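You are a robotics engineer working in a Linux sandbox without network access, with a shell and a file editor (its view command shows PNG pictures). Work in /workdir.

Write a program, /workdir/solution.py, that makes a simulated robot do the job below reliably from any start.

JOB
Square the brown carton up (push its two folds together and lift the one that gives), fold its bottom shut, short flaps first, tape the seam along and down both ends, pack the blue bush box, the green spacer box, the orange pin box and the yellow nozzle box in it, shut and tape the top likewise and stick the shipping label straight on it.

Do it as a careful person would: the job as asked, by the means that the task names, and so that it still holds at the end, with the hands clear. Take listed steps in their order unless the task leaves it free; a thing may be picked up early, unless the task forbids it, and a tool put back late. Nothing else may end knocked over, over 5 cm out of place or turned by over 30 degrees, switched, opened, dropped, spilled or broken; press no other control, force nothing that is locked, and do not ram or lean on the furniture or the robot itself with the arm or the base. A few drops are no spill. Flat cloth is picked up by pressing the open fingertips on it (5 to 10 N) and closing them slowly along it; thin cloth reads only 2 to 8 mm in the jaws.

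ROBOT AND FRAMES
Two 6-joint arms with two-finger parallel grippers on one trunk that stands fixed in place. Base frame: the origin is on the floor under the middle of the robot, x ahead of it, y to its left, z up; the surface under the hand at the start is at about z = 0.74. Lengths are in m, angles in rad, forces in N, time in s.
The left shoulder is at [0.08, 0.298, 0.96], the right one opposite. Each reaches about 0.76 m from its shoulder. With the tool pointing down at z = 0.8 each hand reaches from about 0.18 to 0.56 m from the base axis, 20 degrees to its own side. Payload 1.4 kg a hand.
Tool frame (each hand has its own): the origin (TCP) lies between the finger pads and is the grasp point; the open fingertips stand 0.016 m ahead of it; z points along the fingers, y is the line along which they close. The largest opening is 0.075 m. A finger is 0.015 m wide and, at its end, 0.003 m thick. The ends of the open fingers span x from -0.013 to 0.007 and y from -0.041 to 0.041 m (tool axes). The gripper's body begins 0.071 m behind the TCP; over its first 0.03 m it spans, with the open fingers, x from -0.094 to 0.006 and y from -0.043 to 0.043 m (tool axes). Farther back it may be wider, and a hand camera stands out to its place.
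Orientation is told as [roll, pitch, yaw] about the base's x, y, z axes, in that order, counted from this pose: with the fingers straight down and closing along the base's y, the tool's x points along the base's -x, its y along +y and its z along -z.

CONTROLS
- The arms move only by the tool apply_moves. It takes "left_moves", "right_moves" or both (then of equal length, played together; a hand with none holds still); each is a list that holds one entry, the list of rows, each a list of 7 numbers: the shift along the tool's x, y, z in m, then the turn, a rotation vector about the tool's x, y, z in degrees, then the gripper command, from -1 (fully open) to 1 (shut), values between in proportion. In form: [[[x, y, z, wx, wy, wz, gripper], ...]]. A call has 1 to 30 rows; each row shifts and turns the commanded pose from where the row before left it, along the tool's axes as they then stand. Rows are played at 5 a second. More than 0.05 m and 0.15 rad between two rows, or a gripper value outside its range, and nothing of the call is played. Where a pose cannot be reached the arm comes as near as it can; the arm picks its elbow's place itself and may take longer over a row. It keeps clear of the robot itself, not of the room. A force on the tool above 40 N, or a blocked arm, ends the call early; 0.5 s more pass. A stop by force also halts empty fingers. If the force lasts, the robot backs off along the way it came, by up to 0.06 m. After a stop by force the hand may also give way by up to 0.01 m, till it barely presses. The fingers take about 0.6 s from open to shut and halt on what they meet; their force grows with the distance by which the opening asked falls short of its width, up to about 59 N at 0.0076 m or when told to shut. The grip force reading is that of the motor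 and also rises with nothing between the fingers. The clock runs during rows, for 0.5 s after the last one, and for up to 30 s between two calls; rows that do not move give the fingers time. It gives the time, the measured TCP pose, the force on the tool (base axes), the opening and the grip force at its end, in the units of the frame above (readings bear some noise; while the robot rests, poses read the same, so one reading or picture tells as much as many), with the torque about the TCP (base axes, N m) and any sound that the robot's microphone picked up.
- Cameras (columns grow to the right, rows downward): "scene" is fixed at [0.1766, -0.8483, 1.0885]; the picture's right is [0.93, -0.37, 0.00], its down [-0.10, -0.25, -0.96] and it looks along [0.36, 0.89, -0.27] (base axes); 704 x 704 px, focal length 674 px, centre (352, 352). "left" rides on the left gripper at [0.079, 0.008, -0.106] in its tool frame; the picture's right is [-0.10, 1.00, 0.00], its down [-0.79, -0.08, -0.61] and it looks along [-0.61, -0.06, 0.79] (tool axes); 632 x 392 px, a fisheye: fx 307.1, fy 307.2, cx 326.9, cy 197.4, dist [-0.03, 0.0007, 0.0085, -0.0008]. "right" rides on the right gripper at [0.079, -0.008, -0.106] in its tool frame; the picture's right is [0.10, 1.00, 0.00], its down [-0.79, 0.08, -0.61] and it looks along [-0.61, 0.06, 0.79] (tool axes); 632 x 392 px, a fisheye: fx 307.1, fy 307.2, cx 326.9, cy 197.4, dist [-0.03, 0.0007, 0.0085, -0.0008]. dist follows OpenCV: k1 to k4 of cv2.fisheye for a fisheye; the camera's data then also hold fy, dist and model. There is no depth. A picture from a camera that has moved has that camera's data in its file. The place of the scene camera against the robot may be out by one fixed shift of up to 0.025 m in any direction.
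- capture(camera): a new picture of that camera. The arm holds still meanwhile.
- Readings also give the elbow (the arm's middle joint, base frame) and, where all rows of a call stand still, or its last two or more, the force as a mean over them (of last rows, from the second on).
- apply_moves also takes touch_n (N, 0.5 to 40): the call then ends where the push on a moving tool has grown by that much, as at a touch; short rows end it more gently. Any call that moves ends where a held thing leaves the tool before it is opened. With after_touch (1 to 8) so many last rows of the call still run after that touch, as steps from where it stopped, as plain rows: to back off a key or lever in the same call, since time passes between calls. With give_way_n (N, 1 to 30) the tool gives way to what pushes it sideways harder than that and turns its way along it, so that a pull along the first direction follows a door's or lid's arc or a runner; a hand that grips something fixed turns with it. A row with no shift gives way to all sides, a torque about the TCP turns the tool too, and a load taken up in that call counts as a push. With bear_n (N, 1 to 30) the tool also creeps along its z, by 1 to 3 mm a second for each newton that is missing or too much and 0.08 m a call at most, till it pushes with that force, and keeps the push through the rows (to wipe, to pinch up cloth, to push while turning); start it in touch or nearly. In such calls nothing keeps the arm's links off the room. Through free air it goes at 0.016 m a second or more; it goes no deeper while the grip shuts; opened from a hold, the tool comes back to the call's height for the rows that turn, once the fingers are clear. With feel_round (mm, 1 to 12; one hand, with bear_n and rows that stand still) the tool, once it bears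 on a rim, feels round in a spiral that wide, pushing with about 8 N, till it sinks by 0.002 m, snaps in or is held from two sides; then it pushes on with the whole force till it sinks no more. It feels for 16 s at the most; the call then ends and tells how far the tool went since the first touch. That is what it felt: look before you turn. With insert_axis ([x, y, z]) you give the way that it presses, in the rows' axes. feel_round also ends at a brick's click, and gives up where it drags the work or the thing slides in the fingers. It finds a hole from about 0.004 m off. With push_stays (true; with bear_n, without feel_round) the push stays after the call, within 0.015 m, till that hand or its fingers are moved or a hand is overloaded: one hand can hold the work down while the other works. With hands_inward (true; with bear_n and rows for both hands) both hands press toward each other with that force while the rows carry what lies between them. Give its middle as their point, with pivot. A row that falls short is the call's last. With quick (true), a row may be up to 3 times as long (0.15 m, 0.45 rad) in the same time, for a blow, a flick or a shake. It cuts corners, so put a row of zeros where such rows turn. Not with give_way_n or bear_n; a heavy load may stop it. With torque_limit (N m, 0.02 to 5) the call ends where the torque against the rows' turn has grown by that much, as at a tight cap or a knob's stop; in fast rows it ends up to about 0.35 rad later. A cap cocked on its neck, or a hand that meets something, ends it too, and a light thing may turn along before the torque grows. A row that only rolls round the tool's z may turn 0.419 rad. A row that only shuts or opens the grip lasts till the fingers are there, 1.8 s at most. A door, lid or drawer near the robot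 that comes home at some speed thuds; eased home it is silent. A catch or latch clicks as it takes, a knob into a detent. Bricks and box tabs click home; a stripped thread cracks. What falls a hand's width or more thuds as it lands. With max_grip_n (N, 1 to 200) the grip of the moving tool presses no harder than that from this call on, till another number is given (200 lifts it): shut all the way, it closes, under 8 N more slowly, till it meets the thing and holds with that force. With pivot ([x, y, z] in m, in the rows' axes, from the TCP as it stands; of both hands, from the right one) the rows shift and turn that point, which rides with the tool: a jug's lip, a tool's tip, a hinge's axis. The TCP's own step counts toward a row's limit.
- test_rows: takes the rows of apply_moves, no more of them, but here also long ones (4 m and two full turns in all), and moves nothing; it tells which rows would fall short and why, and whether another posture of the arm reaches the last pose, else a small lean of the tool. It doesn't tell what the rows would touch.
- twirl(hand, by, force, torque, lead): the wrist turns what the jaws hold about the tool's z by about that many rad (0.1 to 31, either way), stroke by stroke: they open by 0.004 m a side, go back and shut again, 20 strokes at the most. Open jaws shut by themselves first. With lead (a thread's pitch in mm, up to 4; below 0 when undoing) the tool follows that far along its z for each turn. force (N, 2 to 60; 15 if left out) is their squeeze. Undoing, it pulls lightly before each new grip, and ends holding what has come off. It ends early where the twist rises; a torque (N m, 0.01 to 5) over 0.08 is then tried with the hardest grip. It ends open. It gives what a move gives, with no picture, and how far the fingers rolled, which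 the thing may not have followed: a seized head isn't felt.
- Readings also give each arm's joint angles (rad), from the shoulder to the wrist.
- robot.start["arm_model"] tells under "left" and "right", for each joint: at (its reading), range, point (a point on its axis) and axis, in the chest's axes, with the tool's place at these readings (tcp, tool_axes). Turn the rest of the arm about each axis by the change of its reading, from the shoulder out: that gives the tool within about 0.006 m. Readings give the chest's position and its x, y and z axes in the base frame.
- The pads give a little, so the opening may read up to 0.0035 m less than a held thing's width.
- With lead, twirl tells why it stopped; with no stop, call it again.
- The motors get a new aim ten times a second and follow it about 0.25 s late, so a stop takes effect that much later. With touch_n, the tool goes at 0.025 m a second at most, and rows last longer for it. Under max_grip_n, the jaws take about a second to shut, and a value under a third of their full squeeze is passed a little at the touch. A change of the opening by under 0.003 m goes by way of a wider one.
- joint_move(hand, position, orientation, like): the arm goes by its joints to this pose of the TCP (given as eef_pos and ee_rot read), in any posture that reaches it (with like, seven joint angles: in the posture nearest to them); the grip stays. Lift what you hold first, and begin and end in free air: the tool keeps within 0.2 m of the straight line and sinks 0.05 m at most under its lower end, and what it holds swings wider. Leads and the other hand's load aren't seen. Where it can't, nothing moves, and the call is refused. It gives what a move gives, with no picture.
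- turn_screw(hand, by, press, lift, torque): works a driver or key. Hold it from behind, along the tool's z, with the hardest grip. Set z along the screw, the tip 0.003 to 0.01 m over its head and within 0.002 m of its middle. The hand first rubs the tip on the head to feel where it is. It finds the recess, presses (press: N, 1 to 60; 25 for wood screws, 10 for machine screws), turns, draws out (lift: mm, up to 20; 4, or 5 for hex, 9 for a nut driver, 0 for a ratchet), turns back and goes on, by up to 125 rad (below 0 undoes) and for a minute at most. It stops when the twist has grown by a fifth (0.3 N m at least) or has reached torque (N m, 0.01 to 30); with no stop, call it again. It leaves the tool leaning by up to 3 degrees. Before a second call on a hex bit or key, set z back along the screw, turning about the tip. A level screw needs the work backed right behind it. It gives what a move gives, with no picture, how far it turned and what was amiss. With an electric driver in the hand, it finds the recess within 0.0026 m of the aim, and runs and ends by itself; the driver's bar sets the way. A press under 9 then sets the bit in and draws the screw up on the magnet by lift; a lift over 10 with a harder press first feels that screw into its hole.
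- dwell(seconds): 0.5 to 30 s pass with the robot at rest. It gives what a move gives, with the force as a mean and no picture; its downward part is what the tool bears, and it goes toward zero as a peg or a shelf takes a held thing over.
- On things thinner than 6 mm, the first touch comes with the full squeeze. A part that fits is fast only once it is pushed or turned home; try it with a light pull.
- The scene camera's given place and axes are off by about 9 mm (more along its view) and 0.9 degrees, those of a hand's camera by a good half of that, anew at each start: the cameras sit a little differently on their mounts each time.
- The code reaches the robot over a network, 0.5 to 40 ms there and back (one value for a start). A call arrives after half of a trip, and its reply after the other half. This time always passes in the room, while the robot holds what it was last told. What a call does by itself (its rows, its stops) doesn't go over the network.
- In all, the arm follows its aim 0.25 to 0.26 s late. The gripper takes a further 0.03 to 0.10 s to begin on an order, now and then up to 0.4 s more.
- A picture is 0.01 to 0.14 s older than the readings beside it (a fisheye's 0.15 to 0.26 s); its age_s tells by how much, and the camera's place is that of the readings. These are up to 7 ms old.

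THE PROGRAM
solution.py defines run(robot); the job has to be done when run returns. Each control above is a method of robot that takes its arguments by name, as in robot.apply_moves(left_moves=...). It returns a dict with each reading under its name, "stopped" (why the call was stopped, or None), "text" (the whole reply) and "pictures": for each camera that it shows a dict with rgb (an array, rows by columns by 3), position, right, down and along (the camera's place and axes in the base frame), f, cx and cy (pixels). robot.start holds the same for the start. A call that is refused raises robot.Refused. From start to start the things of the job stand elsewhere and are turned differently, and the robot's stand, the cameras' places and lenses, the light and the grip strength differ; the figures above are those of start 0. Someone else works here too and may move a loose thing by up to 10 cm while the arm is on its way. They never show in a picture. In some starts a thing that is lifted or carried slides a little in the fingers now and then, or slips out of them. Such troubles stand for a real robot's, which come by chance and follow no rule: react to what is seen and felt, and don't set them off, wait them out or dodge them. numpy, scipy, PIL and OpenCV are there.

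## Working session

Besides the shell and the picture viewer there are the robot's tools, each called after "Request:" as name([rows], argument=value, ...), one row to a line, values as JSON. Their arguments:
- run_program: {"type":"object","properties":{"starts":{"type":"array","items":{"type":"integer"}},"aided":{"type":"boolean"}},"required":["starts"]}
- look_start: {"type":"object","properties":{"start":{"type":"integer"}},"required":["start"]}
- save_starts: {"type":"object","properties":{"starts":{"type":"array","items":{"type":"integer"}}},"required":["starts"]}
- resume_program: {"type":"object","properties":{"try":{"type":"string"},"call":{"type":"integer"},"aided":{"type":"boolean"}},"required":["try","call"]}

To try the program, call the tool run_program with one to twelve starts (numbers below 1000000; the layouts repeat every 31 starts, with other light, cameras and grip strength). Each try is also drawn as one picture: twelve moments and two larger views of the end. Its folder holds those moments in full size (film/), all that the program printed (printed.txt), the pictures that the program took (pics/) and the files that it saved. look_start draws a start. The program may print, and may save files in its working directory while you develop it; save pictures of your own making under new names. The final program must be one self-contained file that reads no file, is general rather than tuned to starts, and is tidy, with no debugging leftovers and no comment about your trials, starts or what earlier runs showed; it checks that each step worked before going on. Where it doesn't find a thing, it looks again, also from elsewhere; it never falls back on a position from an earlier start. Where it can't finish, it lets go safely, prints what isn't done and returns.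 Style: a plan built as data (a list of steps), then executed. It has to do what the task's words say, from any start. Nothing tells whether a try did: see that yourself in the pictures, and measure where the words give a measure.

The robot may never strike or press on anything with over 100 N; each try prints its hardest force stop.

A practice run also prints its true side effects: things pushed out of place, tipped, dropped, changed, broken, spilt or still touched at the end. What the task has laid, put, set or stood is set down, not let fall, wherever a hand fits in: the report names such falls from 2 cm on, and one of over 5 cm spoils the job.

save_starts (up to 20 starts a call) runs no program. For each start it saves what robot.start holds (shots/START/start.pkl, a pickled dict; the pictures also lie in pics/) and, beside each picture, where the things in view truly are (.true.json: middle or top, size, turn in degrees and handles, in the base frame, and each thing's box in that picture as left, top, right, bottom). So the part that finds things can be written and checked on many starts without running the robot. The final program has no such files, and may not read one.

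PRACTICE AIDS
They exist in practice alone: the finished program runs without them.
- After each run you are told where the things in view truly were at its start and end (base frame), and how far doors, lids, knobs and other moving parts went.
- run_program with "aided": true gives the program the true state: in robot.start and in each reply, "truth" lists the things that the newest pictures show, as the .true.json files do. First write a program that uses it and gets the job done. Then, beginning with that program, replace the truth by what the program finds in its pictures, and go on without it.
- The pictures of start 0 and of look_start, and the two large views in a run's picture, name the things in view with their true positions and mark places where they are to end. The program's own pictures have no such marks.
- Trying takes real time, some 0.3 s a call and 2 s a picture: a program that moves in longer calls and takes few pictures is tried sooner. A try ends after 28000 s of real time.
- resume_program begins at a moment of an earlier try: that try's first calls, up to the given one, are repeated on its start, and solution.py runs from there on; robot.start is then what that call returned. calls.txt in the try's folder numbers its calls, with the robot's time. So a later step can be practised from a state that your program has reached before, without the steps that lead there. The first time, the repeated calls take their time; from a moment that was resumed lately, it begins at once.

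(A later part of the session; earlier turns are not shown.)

```bash
cd /workdir; ls; wc -l src/*.py; cat src/a_motion.py
```

```text
__pycache__
anch.pk
b1.py
camerr.pk
dev.py
g.py
k1.py
lay.png
lay.py
lay2.py
layouts.pk
m.png
m1.png
m2.png
matches.pk
mont.py
o1.txt
o2.txt
old
p1.py
p2.py
p3.py
p4.py
p5.py
pics
rows.pk
runs
shots
solution.py
src
start0
t3.py
tr.py
v.sh
z.png
  308 src/a_motion.py
  102 src/b_camera.py
  222 src/c_fit.py
  129 src/d_things.py
   59 src/e_poses.py
  160 src/f_bench.py
  980 total
from functools import lru_cache, partial
from itertools import islice, product

import cv2
import numpy as np
from scipy import ndimage
from scipy.optimize import least_squares
from scipy.spatial.transform import Rotation

HANDS = ("left", "right")
SIDE = {"left": 1.0, "right": -1.0}
TABLE = 0.74
EX, EY, EZ = np.eye(3)
DOWN = np.diag([-1.0, 1.0, -1.0])
OPENING = 0.075
WRIST = np.array([-0.044, 0.0, -0.1663])
UPPER_ARM, FOREARM, WRIST_LINK, BEND = 0.264, 0.2522, 0.074, 0.24
JOINT_RANGE = np.array([[-2.58, 2.58], [-1.536, 2.059], [0.035, 3.054],
                        [-1.536, 1.536], [0.035, 3.107], [-2.059, 2.059]])
STIFFNESS = np.array([325.0, 320.0, 320.0, 13.5, 13.5, 11.0])
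TIP = np.array([0.0, 0.0, 0.016])
CAMERA = np.array([0.079, 0.0, -0.106])


class Failed(Exception):
    """A step could not be done."""


def vec(*values):
    return np.array(values, float)


def unit(v):
    v = np.asarray(v, float)
    return v / np.linalg.norm(v)


def turn(axis, degrees):
    return cv2.Rodrigues(unit(axis) * np.radians(degrees))[0]


def sin(degrees):
    return np.sin(np.radians(degrees))


def cos(degrees):
    return np.cos(np.radians(degrees))


def rotvec(matrix):
    return Rotation.from_matrix(matrix).as_rotvec()


def wrap(degrees, period=360.0):
    return (degrees + period / 2) % period - period / 2


class Pose:
    """A rigid placement; `a @ b` chains placements or maps points."""

    def __init__(self, p=(0, 0, 0), R=None):
        self.p = np.array(p, float)
        self.R = np.eye(3) if R is None else np.array(R, float)

    def __matmul__(self, other):
        if isinstance(other, Pose):
            return Pose(self.p + self.R @ other.p, self.R @ other.R)
        return np.asarray(other, float) @ self.R.T + self.p

    def inv(self):
        return Pose(-self.R.T @ self.p, self.R.T)

    def moved(self, shift):
        return Pose(self.p + shift, self.R)

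    def ahead(self, distance):
        return self.moved(self.R[:, 2] * distance)

    def turned(self, axis, degrees, about=None):
        about = self.p if about is None else np.asarray(about, float)
        R = turn(axis, degrees)
        return Pose(about + R @ (self.p - about), R @ self.R)

    def toward(self, other, share):
        step = Rotation.from_rotvec(share * rotvec(self.R.T @ other.R)).as_matrix()
        return Pose(self.p + share * (other.p - self.p), self.R @ step)

    def apart(self, other):
        return np.linalg.norm(other.p - self.p), np.linalg.norm(rotvec(self.R.T @ other.R))

    @property
    def yaw(self):
        return np.degrees(np.arctan2(self.R[1, 0], self.R[0, 0]))


def tool_axes(along, closing):
    """Tool orientation with the fingers pointing `along` and tool y near `closing`."""
    z = unit(along)
    y = unit(np.asarray(closing, float) - z * np.dot(closing, z))
    return np.column_stack([np.cross(y, z), y, z])


def hanging(yaw=0.0, lean=0.0):
    """Fingers down, tips leaning ahead by `lean`, the whole turned by `yaw`."""
    return turn(EZ, yaw) @ turn(EY, -lean) @ DOWN


def shoulder(hand):
    return vec(0.06, 0.3 * SIDE[hand], 0.96)


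def bearing(hand, point):
    d = np.asarray(point)[:2] - shoulder(hand)[:2]
    return np.degrees(np.arctan2(d[1], d[0]))


def arm_posture(hand, pose):
    """Joint angles, room left to the nearest joint end (rad) and the arm's joint points."""
    wrist = pose @ WRIST
    d = wrist - shoulder(hand)
    azimuth = np.arctan2(d[1], d[0])
    out = vec(np.cos(azimuth), np.sin(azimuth), 0)
    across = vec(-out[1], out[0], 0)
    z = pose.R[:, 2]
    swing = np.arcsin(np.clip(z @ across, -1, 1))
    pitch = np.arctan2(z[2], z @ out)
    link = out * np.cos(pitch) + EZ * np.sin(pitch)
    normal = np.cross(across, link)
    roll = np.arctan2(np.cross(normal, pose.R[:, 0]) @ z, normal @ pose.R[:, 0])
    root = shoulder(hand) + 0.02 * out
    end = wrist - WRIST_LINK * link
    r, h = (end - root) @ out, (end - root)[2]
    cosine = (r * r + h * h - UPPER_ARM ** 2 - FOREARM ** 2) / (2 * UPPER_ARM * FOREARM)
    elbow = np.arccos(np.clip(cosine, -1, 1))
    rise = np.arctan2(h, r) + np.arctan2(FOREARM * np.sin(elbow), UPPER_ARM + FOREARM * np.cos(elbow))
    q = vec(-SIDE[hand] * azimuth, np.pi / 2 - rise, elbow + BEND, rise - elbow - pitch - BEND,
            np.pi / 2 + SIDE[hand] * swing, -SIDE[hand] * roll)
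    room = min(np.min(q - JOINT_RANGE[:, 0]), np.min(JOINT_RANGE[:, 1] - q), 2.0 * (0.985 - cosine))
    joints = [root, root + UPPER_ARM * (out * np.cos(rise) + EZ * np.sin(rise)), end, wrist]
    return q, room, joints


def arm_pose(hand, q):
    """The tool pose at the given joint angles."""
    lean = np.degrees(np.pi - q[1] - q[2] - q[3])
    R = hanging(np.degrees(-SIDE[hand] * q[0]), lean)
    out = turn(EZ, np.degrees(-SIDE[hand] * q[0])) @ EX
    wrist = shoulder(hand) + 0.02 * out + WRIST_LINK * R[:, 2]
    for length, rise in ((UPPER_ARM, np.pi / 2 - q[1]), (FOREARM, np.pi / 2 - q[1] - q[2] + BEND)):
        wrist += length * (out * np.cos(rise) + EZ * np.sin(rise))
    R = R @ turn(EX, -SIDE[hand] * np.degrees(q[4] - np.pi / 2)) @ turn(EZ, -SIDE[hand] * np.degrees(q[5]))
    return Pose(wrist - R @ WRIST, R)


def joint_room(hand, pose):
    return arm_posture(hand, pose)[1]


def twists(hand, q):
    """How the tool shifts and turns with each joint."""
    pose = arm_pose(hand, q)
    others = [arm_pose(hand, q + step) for step in 1e-5 * np.eye(6)]
    return np.array([np.r_[other.p - pose.p, rotvec(other.R @ pose.R.T)] for other in others]) / 1e-5


def reachable_angles(hand, pose, offsets=0.0):
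    """Joint readings for the pose, turned as little as need be about the fingertips."""
    q = arm_posture(hand, pose)[0]
    low, high = JOINT_RANGE[:, 0] + vec(0.02, 0.02, 0.42, 0.02, 0.02, 0.02), JOINT_RANGE[:, 1] - 0.02
    if np.all((q - offsets > low) & (q - offsets < high)):
        return q - offsets

    def misses(angles):
        other = arm_pose(hand, angles + offsets)
        return np.r_[other @ TIP - pose @ TIP, 0.03 * rotvec(pose.R.T @ other.R)]

    return least_squares(misses, np.clip(q - offsets, low + 0.01, high - 0.01), bounds=(low, high), max_nfev=15).x


def loaded(hand, pose, force, at=None, moment=(0, 0, 0)):
    """The pose to command so that the soft arm stands at `pose` while it exerts a force at a point."""
    q = reachable_angles(hand, pose)
    lever = (pose @ TIP if at is None else at) - pose.p
    return arm_pose(hand, q + twists(hand, q) @ np.r_[force, np.cross(lever, force) + moment] / STIFFNESS)


def fingertip(point, axes, across=0.0):
    """The tool pose that puts the fingers' end, `across` off their middle, on a point."""
    return Pose(point - axes @ (TIP + across * EY), axes)


def chain(start, end, count):
    return np.linspace(start, end, count)


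@lru_cache(maxsize=64)
def gripper_balls(gap):
    """Balls (x, y, z, radius in tool axes) that fill the gripper and its camera."""
    balls = [chain((-0.044, 0, -0.10, 0.031), (-0.044, 0, -0.166, 0.033), 4),
             chain((-0.01, 0, -0.135, 0.008), (0.07, 0, -0.128, 0.008), 6), [(0.09, 0, -0.118, 0.017)]]
    balls += [chain((-0.08, y, -0.071, 0.015), (-0.008, y, -0.071, 0.015), 4) for y in (-0.03, 0, 0.03)]
    for side in (-1, 1):
        for x, z, r in ((-0.002, 0.013, 0.003), (-0.007, 0.004, 0.004), (0.001, 0.004, 0.004), (-0.012, -0.008, 0.005),
                        (0, -0.008, 0.006), (-0.025, -0.023, 0.007), (-0.003, -0.024, 0.009), (-0.005, -0.043, 0.012),
                        (-0.04, -0.04, 0.01), (-0.065, -0.05, 0.008), (-0.086, -0.055, 0.008)):
            balls.append([(x, side * (gap / 2 + r), z, r)])
    return np.vstack(balls)


def carried(pose, balls):
    return np.c_[pose @ balls[:, :3], balls[:, 3]]


def arm_balls(hand, pose, gap):
    """Balls (base frame) that fill the whole arm."""
    root, elbow, end, wrist = arm_posture(hand, pose)[2]
    motor = unit(np.cross(wrist - end, np.cross(EZ, root - shoulder(hand))))
    bend = unit(np.cross(end - elbow, np.cross(EZ, root - shoulder(hand))))
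    links = ((wrist, end, 0.036, 3), (wrist + 0.04 * motor, wrist + 0.07 * motor, 0.034, 2),
             (end, elbow + 0.06 * bend, 0.036, 8), (elbow, root, 0.042, 7))
    return np.vstack([carried(pose, gripper_balls(gap))] + [chain((*a, r), (*b, r), n) for a, b, r, n in links])


class Arms:
    """Turns true tool poses into the rows that the robot plays, allowing for the joints' offsets."""

    def __init__(self, robot):
        self.robot = robot
        self.last = robot.start
        self.offsets = {h: np.zeros(6) for h in HANDS}
        self.sent = {h: self.reading(h) for h in HANDS}
        self.gap = {h: self.width(h) for h in HANDS}
        self.heard = ""

    def reading(self, hand):
        R = Rotation.from_euler("xyz", self.last[hand + "_ee_rot"]).as_matrix()
        return Pose(self.last[hand + "_eef_pos"], R @ DOWN)

    def corrected(self, hand, pose):
        return arm_pose(hand, arm_posture(hand, pose)[0] + self.offsets[hand])

    def pose(self, hand):
        return self.corrected(hand, self.reading(hand))

    def aim(self, hand):
        return self.corrected(hand, self.sent[hand])

    def width(self, hand):
        return self.last[hand + "_gripper_width"]

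    def force(self, hand):
        return np.array(self.last.get(hand + "_mean force", self.last[hand + "_contact_force"]))

    def play(self, legs, speed=0.2, spin=40.0, **options):
        """Each leg names a pose and/or a gap ("left_gap") per hand, and may set speed, spin or rows.

        Returns why the move ended early, or None."""
        hands = [h for h in HANDS if any(h in leg or h + "_gap" in leg for leg in legs)]
        at, gap = {h: self.aim(h) for h in hands}, dict(self.gap)
        track = []
        for leg in legs:
            count = leg.get("rows", 1)
            for h in hands:
                far, angle = at[h].apart(leg.get(h, at[h]))
                count = max(count, far / min(0.046, leg.get("speed", speed) / 5),
                            angle / min(0.14, np.radians(leg.get("spin", spin)) / 5))
                gap[h] = leg.get(h + "_gap", gap[h])
            for share in np.linspace(0, 1, int(np.ceil(count - 1e-6)) + 1)[1:]:
                poses = {h: arm_pose(h, reachable_angles(h, at[h].toward(leg.get(h, at[h]), share), self.offsets[h]))
                         for h in hands}
                before = track[-1][0] if track else self.sent
                parts = 1 + int(max(np.max(before[h].apart(poses[h]) / vec(0.0495, 0.149)) for h in hands))
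                track += [({h: before[h].toward(poses[h], (i + 1) / parts) for h in hands}, dict(gap))
                          for i in range(parts)]
            at = {h: leg.get(h, at[h]) for h in hands}
        self.heard = ""
        for first in range(0, len(track), 30):
            rows, sent = {h: [] for h in hands}, dict(self.sent)
            for poses, gaps in track[first:first + 30]:
                for h in hands:
                    step = sent[h].inv() @ poses[h]
                    grip = float(np.clip(1 - 2 * gaps[h] / OPENING, -1, 1))
                    rows[h].append([*step.p.tolist(), *np.degrees(rotvec(step.R)).tolist(), grip])
                    sent[h], self.gap[h] = poses[h], gaps[h]
            self.last = self.robot.apply_moves(**{h + "_moves": [rows[h]] for h in hands}, **options)
            self.sent = sent
            self.heard += " ".join(line for line in self.last["text"].splitlines() if "heard" in line)
            if self.last["stopped"] or "out of reach" in self.last["text"]:
                self.sent.update({h: self.reading(h) for h in hands})
                return self.last["stopped"] or "out of reach"
        return None

    def go(self, hand, *poses, gap=None, **options):
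        legs = [{hand: pose} for pose in poses]
        if gap is not None:
            legs[0][hand + "_gap"] = gap
        return self.play(legs, **options)

    def swing(self, *goals, **options):
        """Free move through the given legs along straight lines in joint space."""
        at, legs = {h: arm_posture(h, self.aim(h))[0] for h in HANDS}, []
        for goal in goals:
            ends = {h: reachable_angles(h, goal[h]) for h in HANDS if h in goal}
            count = 1 + int(max(np.abs(q - at[h]).max() for h, q in ends.items()) / 0.1)
            legs += [{**goal, **{h: arm_pose(h, at[h] + (q - at[h]) * (i + 1) / count) for h, q in ends.items()}}
                     for i in range(count)]
            at.update(ends)
        return self.play(legs, speed=0.3, spin=42.0, **options)
```

```bash
cd /workdir; cat src/b_camera.py src/c_fit.py
```

```text
# Sector of hue (degrees) and range of saturation, both after white balance.
COLOURS = {"card": (23, 45, 0.17, 1), "tape": (24, 40, 0.56, 1), "orange": (12, 27, 0.45, 1),
           "yellow": (42, 62, 0.4, 1), "green": (115, 160, 0.3, 1), "blue": (208, 236, 0.33, 1),
           "red": (-14, 9, 0.4, 1)}


def white_of(rgb):
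    """The colour of the brightest neutral surfaces."""
    pixels = rgb.reshape(-1, 3)[::3].astype(float)
    low, high = pixels.min(1), pixels.max(1)
    neutral = (high < 250) & (low > 0.75 * high)
    return np.median(pixels[neutral & (low >= np.percentile(low[neutral], 90))], axis=0)


class View:
    """One picture with its camera model; `pose` maps camera axes (right, down, along) to the base."""

    def __init__(self, picture, white=None):
        self.rgb = np.asarray(picture["rgb"])
        axes = np.column_stack([picture["right"], picture["down"], picture["along"]])
        self.pose = Pose(picture["position"], Rotation.from_matrix(axes).as_matrix())
        self.focal = vec(picture["f"], picture.get("fy", picture["f"]))
        self.centre = vec(picture["cx"], picture["cy"]) - 0.5
        self.dist = picture.get("dist")
        self.white = white_of(self.rgb) if white is None else white
        self.image = cv2.GaussianBlur((self.rgb / self.white).astype(np.float32), (0, 0), 0.7)
        self.hue, self.saturation, self.value = cv2.split(cv2.cvtColor(self.image, cv2.COLOR_RGB2HSV))
        self.hidden = ~self.inside(np.indices(self.hue.shape)[::-1].transpose(1, 2, 0))

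    def _bend(self, theta):
        return theta * (1 + sum(k * theta ** (2 * i + 2) for i, k in enumerate(self.dist)))

    def project(self, points, pose=None):
        c = (pose or self.pose).inv() @ points
        if self.dist is None:
            return c[..., :2] / np.maximum(c[..., 2:], 1e-3) * self.focal + self.centre
        r = np.linalg.norm(c[..., :2], axis=-1, keepdims=True) + 1e-12
        return c[..., :2] / r * self._bend(np.arctan2(r, c[..., 2:])) * self.focal + self.centre

    def rays(self, pixels):
        m = (np.asarray(pixels, float) - self.centre) / self.focal
        r = np.linalg.norm(m, axis=-1, keepdims=True) + 1e-12
        theta = np.arctan(r)
        if self.dist is not None:
            theta = r.copy()
            for _ in range(6):
                theta += r - self._bend(theta)
        return np.concatenate([m / r * np.sin(theta), np.cos(theta)], -1) @ self.pose.R.T

    def on_level(self, pixels, z):
        d = self.rays(pixels)
        return self.pose.p + d * (z - self.pose.p[2]) / np.minimum(d[..., 2:], -1e-3)

    def inside(self, pixels, margin=2):
        h, w = self.rgb.shape[:2]
        ok = np.all((pixels >= margin) & (pixels <= vec(w - 1 - margin, h - 1 - margin)), -1)
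        if self.dist is not None:
            ok &= np.linalg.norm(pixels - self.centre, axis=-1) < 1.03 * self.focal[0]
        return ok

    def mask(self, colour):
        if colour == "white":
            return (self.saturation < 0.17) & (self.value > 0.42)
        if colour == "dark":
            return (self.saturation < 0.35) & (self.value < 0.42)
        first, last, least, most = COLOURS[colour]
        return (((self.hue - first) % 360 < last - first) & (self.saturation > least)
                & (self.saturation <= most) & (self.saturation * self.value > 0.045))

    def solid(self, colour):
        """The colour's mask with print, slits and specks closed."""
        return cv2.morphologyEx(self.mask(colour).astype(np.uint8), cv2.MORPH_CLOSE, np.ones((3, 3), np.uint8))

    def hide(self, balls):
        """Mark what the balls cover, and dark pixels next to it, as not to be seen."""
        cover = np.zeros(self.hue.shape, np.uint8)
        angles = np.linspace(0, 2 * np.pi, 12, endpoint=False)[:, None]
        for *centre, radius in balls:
            ray = vec(*centre) - self.pose.p
            if np.linalg.norm(ray) > 1.3 * radius and unit(ray) @ self.pose.R[:, 2] > 0.25:
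                a = unit(np.cross(ray, self.pose.R[:, 0]))
                rim = centre + radius * (np.cos(angles) * a + np.sin(angles) * np.cross(unit(ray), a))
                cv2.fillPoly(cover, [np.round(self.project(rim)).astype(np.int32)], 1)
        near = cv2.dilate(cover, np.ones((41, 41), np.uint8)) > 0
        self.hidden |= (cover > 0) | (near & self.mask("dark") & ~self.mask("card"))

    def paint(self, polygons):
        """The pixels that the polygons cover."""
        cover = np.zeros(self.hue.shape, np.uint8)
        for corners in polygons:
            rim = np.linspace(corners, np.roll(corners, -1, 0), 6, endpoint=False, axis=1).reshape(-1, 3)
            cv2.fillPoly(cover, [np.round(np.clip(self.project(rim), -3000, 3000) * 8).astype(np.int32)], 1, shift=3)
        return cover > 0


def sample(image, pixels, outside=0.0):
    grid = np.asarray(pixels, np.float32)
    flat = grid if grid.ndim == 3 else grid[None]
    found = cv2.remap(np.asarray(image, np.float32), flat, None, cv2.INTER_LINEAR, borderValue=outside)
    return found if grid.ndim == 3 else found[0]


def outline_matches(view, corners, faces, mask, hidden, reach):
    """Pair points on a shape's outline with the mask's edge, looking `reach` pixels to either side.

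    Returns each point as a mix of the corners, its outward normal, the pixel found, and how many were sought."""
    cover = view.paint(corners[list(face)] for face in faces)
    pixels = view.project(corners)
    mixes, ends = [], np.eye(len(corners))
    for a, b in {tuple(sorted(edge)) for face in faces for edge in zip(face, np.roll(face, 1))}:
        count = int(np.clip(np.linalg.norm(pixels[a] - pixels[b]) / 6, 1, 30))
        share = ((np.arange(count) + 0.7) / (count + 0.4))[:, None]
        mixes.append([ends[a] + t * (ends[b] - ends[a]) for t in (share, share + 0.01)])
    mix, further = np.concatenate(mixes, axis=1)
    at = view.project(mix @ corners)
    normal = (view.project(further @ corners) - at)[:, ::-1] * vec(1, -1)
    normal /= np.linalg.norm(normal, axis=1, keepdims=True) + 1e-12
    side = sample(cover, at - 2.5 * normal) - sample(cover, at + 2.5 * normal)
    keep = (np.abs(side) > 0.8) & (sample(hidden, at, 1) == 0)
    mix, at, normal = mix[keep], at[keep], (normal * np.sign(side)[:, None])[keep]
    if not keep.any():
        return mix, normal, at, 0
    steps = np.arange(-reach - 5, reach + 6)
    lines = at[:, None] + steps[None, :, None] * normal[:, None]
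    leaving = ndimage.correlate1d(sample(mask, lines), vec(1, 1, 1, 0, -1, -1, -1) / 3, axis=1, mode="nearest")
    blocked = ndimage.maximum_filter1d(sample(hidden, lines, 1), 7, axis=1) > 0
    slope = np.linalg.norm(np.gradient(sample(view.image, lines), axis=1), axis=2)
    good = (leaving > 0.5) & ~blocked & (np.abs(steps) <= reach)
    nearest = np.argmax(np.where(good, 2 + leaving - 0.7 * np.abs(steps) / reach, 0), axis=1)
    weight = (slope * (np.abs(steps - steps[nearest][:, None]) <= 2)) ** 4 + 1e-20
    found = at + normal * ((weight @ steps) / weight.sum(1))[:, None]
    ok = good.any(1)
    return mix[ok], normal[ok], found[ok], len(ok)


BLOCK_FACES = [(0, 1, 2, 3), (4, 5, 6, 7), (0, 1, 5, 4), (1, 2, 6, 5), (2, 3, 7, 6), (3, 0, 4, 7)]


def rectangle(x0, x1, y0, y1, z=0.0):
    return np.array([(x0, y0, z), (x1, y0, z), (x1, y1, z), (x0, y1, z)], float)


def block(x0, x1, y0, y1, z0, z1):
    return np.vstack([rectangle(x0, x1, y0, y1, z) for z in (z0, z1)])


def placed(x, y, yaw, z=TABLE):
    return Pose((x, y, z), turn(EZ, yaw))


def nudged(pose, change):
    return Pose(pose.p + change[:3], Rotation.from_rotvec(change[3:]).as_matrix() @ pose.R)


class Shape:
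    """Something whose corners follow from a few numbers, the first three mostly x, y and yaw.

    `parts` pairs a colour with the faces whose joint outline it fills; `spread` is how far each
    number may lie off its guess; `carrier` is the hand in whose tool axes the corners are given."""

    def __init__(self, build, parts, values, spread, carrier=None):
        self.build, self.parts, self.carrier = build, parts, carrier
        self.values, self.spread = vec(*values), vec(*spread)
        self.sought = self.agreeing = 0
        self.doubt = self.spread

    @property
    def place(self):
        return placed(*self.values[:3])

    @property
    def agreement(self):
        return self.agreeing / (self.sought + 5)


class Sight:
    """Takes pictures, fits shapes to them and learns the errors of joints and camera mounts."""

    SLOTS = {"left": slice(0, 12), "right": slice(12, 24), "scene": slice(24, 30)}
    ARM_ERRORS = np.r_[[0.06] * 6, [0.005] * 3, [0.006] * 3]
    SCENE_ERRORS = np.r_[[0.02] * 3, [0.016] * 3]
    ARM_PLAY = vec(0.004, 0.003, 0.003, 0.007, 0.008, 0.01)
    SCENE_PLAY = np.r_[[0.001] * 3, [0.001] * 3]

    def __init__(self, arms):
        self.arms = arms
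        self.errors = np.zeros(30)
        self.white = {name: white_of(np.asarray(p["rgb"])) for name, p in arms.robot.start["pictures"].items()}

    def look(self, *cameras):
        return [self.view(name, self.arms.robot.capture(camera=name)["pictures"][name]) for name in cameras]

    def view(self, name, picture):
        view = View(picture, self.white[name])
        view.name, view.play, view.mount = name, np.zeros(6), view.pose
        view.angles = {h: arm_posture(h, self.arms.reading(h))[0] for h in HANDS}
        if name in HANDS:
            view.mount = self.arms.reading(name).inv() @ view.pose
        view.beyond = view.hidden.copy()
        self.aim(view)
        for h in HANDS:
            view.hide(arm_balls(h, view.tools[h], self.arms.width(h)))
        return view

    def aim(self, view):
        """Put the camera where the errors say; returns how it shifts and turns with each of them."""
        errors = self.errors[self.SLOTS[view.name]]
        angles = {h: view.angles[h] + self.errors[self.SLOTS[h]][:6] + view.play * (h == view.name) for h in HANDS}
        view.tools = {h: arm_pose(h, angles[h]) for h in HANDS}
        if view.name not in HANDS:
            view.pose = nudged(view.mount, errors + view.play)
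            return np.eye(6)
        tool, joints = view.tools[view.name], twists(view.name, angles[view.name])
        view.pose = tool @ nudged(view.mount, errors[6:])
        joints[:, :3] += np.cross(joints[:, 3:], view.pose.p - tool.p)
        return np.vstack([joints, np.kron(np.eye(2), tool.R.T)])

    def error_prior(self):
        """Inverse covariance of the errors; the joints' offsets nearly cancel at the fingertips."""
        prior = np.diag(np.r_[self.ARM_ERRORS, self.ARM_ERRORS, self.SCENE_ERRORS] ** -2)
        for h in HANDS:
            shifts = twists(h, arm_posture(h, Pose((0.34, 0.3 * SIDE[h], 0.87), DOWN))[0])[:, :3] / 0.0025
            first = self.SLOTS[h].start
            prior[first:first + 6, first:first + 6] += shifts @ shifts.T
        return prior

    def fit(self, views, shapes, reaches=(12, 6, 3), learn=False):
        """Move the shapes (and, to learn, the cameras) till their outlines lie on those in the views."""
        ends = 30 + np.cumsum([0] + [len(s.values) for s in shapes] + [6] * len(views))
        slots = {id(item): np.arange(a, b) for item, a, b in zip([*shapes, *views], ends, ends[1:])}
        plays = [self.ARM_PLAY if v.name in HANDS else self.SCENE_PLAY for v in views]
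        prior = np.diag(np.concatenate([np.full(30, 1e-6)] + [s.spread for s in shapes] + plays) ** -2)
        guess = np.concatenate([self.errors] + [s.values for s in shapes] + [np.zeros(6 * len(views))])
        if learn:
            prior[:30, :30], guess[:30] = self.error_prior(), 0
        now = np.concatenate([self.errors] + [s.values for s in shapes] + [v.play for v in views])
        for reach in reaches:
            matches = [(view, shape, *found) for view in views for shape in shapes
                       for found in self.matches(view, shape, reach)]
            for _ in range(3):
                normal, slope = prior.copy(), prior @ (now - guess)
                motions = {id(v): self.aim(v) for v in views}
                built = {id(s): np.array([s.build(s.values + step) for step in
                                          1e-4 * np.eye(len(s.values) + 1, len(s.values), -1)]) for s in shapes}
                for shape in shapes:
                    shape.sought = shape.agreeing = 0
                for view, shape, mix, outward, found, sought in matches:
                    points = mix @ built[id(shape)]
                    points = view.tools[shape.carrier] @ points if shape.carrier else points
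                    probed = np.sum((view.project(points[0] + 1e-5 * np.eye(4, 3, -1)[:, None]) - found) * outward, -1)
                    miss, pull = probed[0], (probed[1:] - probed[0]).T / 1e-5
                    by_error = -np.c_[pull, np.cross(points[0] - view.pose.p, pull)] @ motions[id(view)].T
                    by_error[:, :6] *= shape.carrier != view.name
                    by_value = np.sum((points[1:] - points[0]) * pull, -1).T / 1e-4
                    rows = np.c_[by_error, by_value, by_error[:, :6]]
                    index = np.r_[np.arange(30)[self.SLOTS[view.name]], slots[id(shape)], slots[id(view)]]
                    weight = 0.5 / (max(0.8, reach / 4) ** 2 + miss ** 2)
                    normal[np.ix_(index, index)] += rows.T @ (rows * weight[:, None])
                    slope[index] += rows.T @ (weight * miss)
                    shape.sought += sought
                    shape.agreeing += np.sum(np.abs(miss) < 2)
                now = now - np.linalg.solve(normal, slope)
                self.errors = now[:30]
                for shape in shapes:
                    shape.values = now[slots[id(shape)]]
                for view in views:
                    view.play = now[slots[id(view)]]
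        doubt = np.sqrt(np.diag(np.linalg.inv(normal)))
        for shape in shapes:
            shape.doubt = doubt[slots[id(shape)]]
        for view in views:
            self.aim(view)
        self.arms.offsets = {h: self.errors[self.SLOTS[h]][:6] for h in HANDS}

    def matches(self, view, shape, reach):
        if shape.carrier in HANDS and not len(shape.values) and shape.carrier != view.name:
            return []
        self.aim(view)
        corners = shape.build(shape.values)
        corners = view.tools[shape.carrier] @ corners if shape.carrier else corners
        hidden = view.hidden if len(shape.values) else view.beyond
        return [outline_matches(view, corners, faces, view.solid(colour), hidden, reach)
                for colour, faces in shape.parts]


CELL = 0.003


def level_grid(region, z):
    x0, x1, y0, y1 = region
    x, y = np.meshgrid(np.arange(x0, x1, CELL), np.arange(y0, y1, CELL))
    return np.dstack([x, y, np.full_like(x, z)])


def evidence(views, colour, points):
    """From -1 to 1: how far the views agree that the points show the colour."""
    votes, seen = 0.0, 0.3
    for view in views:
        pixels = view.project(points)
        votes = votes + sample((2.0 * view.mask(colour) - 1) * ~view.hidden, pixels)
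        seen = seen + sample(~view.hidden, pixels)
    return votes / seen


def search(views, layers, region, yaws):
    """The x, y and yaw at which a pattern fits best, and its score from -1 to 1.

    Each layer gives a colour, a height, a weight and a rectangle, less a second one if there is one."""
    half = int(1.42 * max(np.abs(layer[3]).max() for layer in layers) / CELL) + 1
    patch = level_grid((-half * CELL, (half + 0.5) * CELL) * 2, 0)
    maps = [evidence(views, colour, level_grid(region, TABLE + z)) for colour, z, *_ in layers]
    best = (-1.0, None)
    for yaw in yaws:
        x, y, _ = (patch @ turn(EZ, yaw)).transpose(2, 0, 1)
        score = 0
        for seen, (_, _, weight, *areas) in zip(maps, layers):
            kernel = np.logical_xor.reduce([(x > x0) & (x < x1) & (y > y0) & (y < y1) for x0, x1, y0, y1 in areas])
            score = score + weight * cv2.filter2D(seen, -1, kernel / kernel.sum(), borderType=cv2.BORDER_CONSTANT)
        row, column = np.unravel_index(np.argmax(score), score.shape)
        best = max(best, (score.max() / sum(abs(layer[2]) for layer in layers),
                          (region[0] + column * CELL, region[2] + row * CELL, yaw)))
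    return best[::-1]
```

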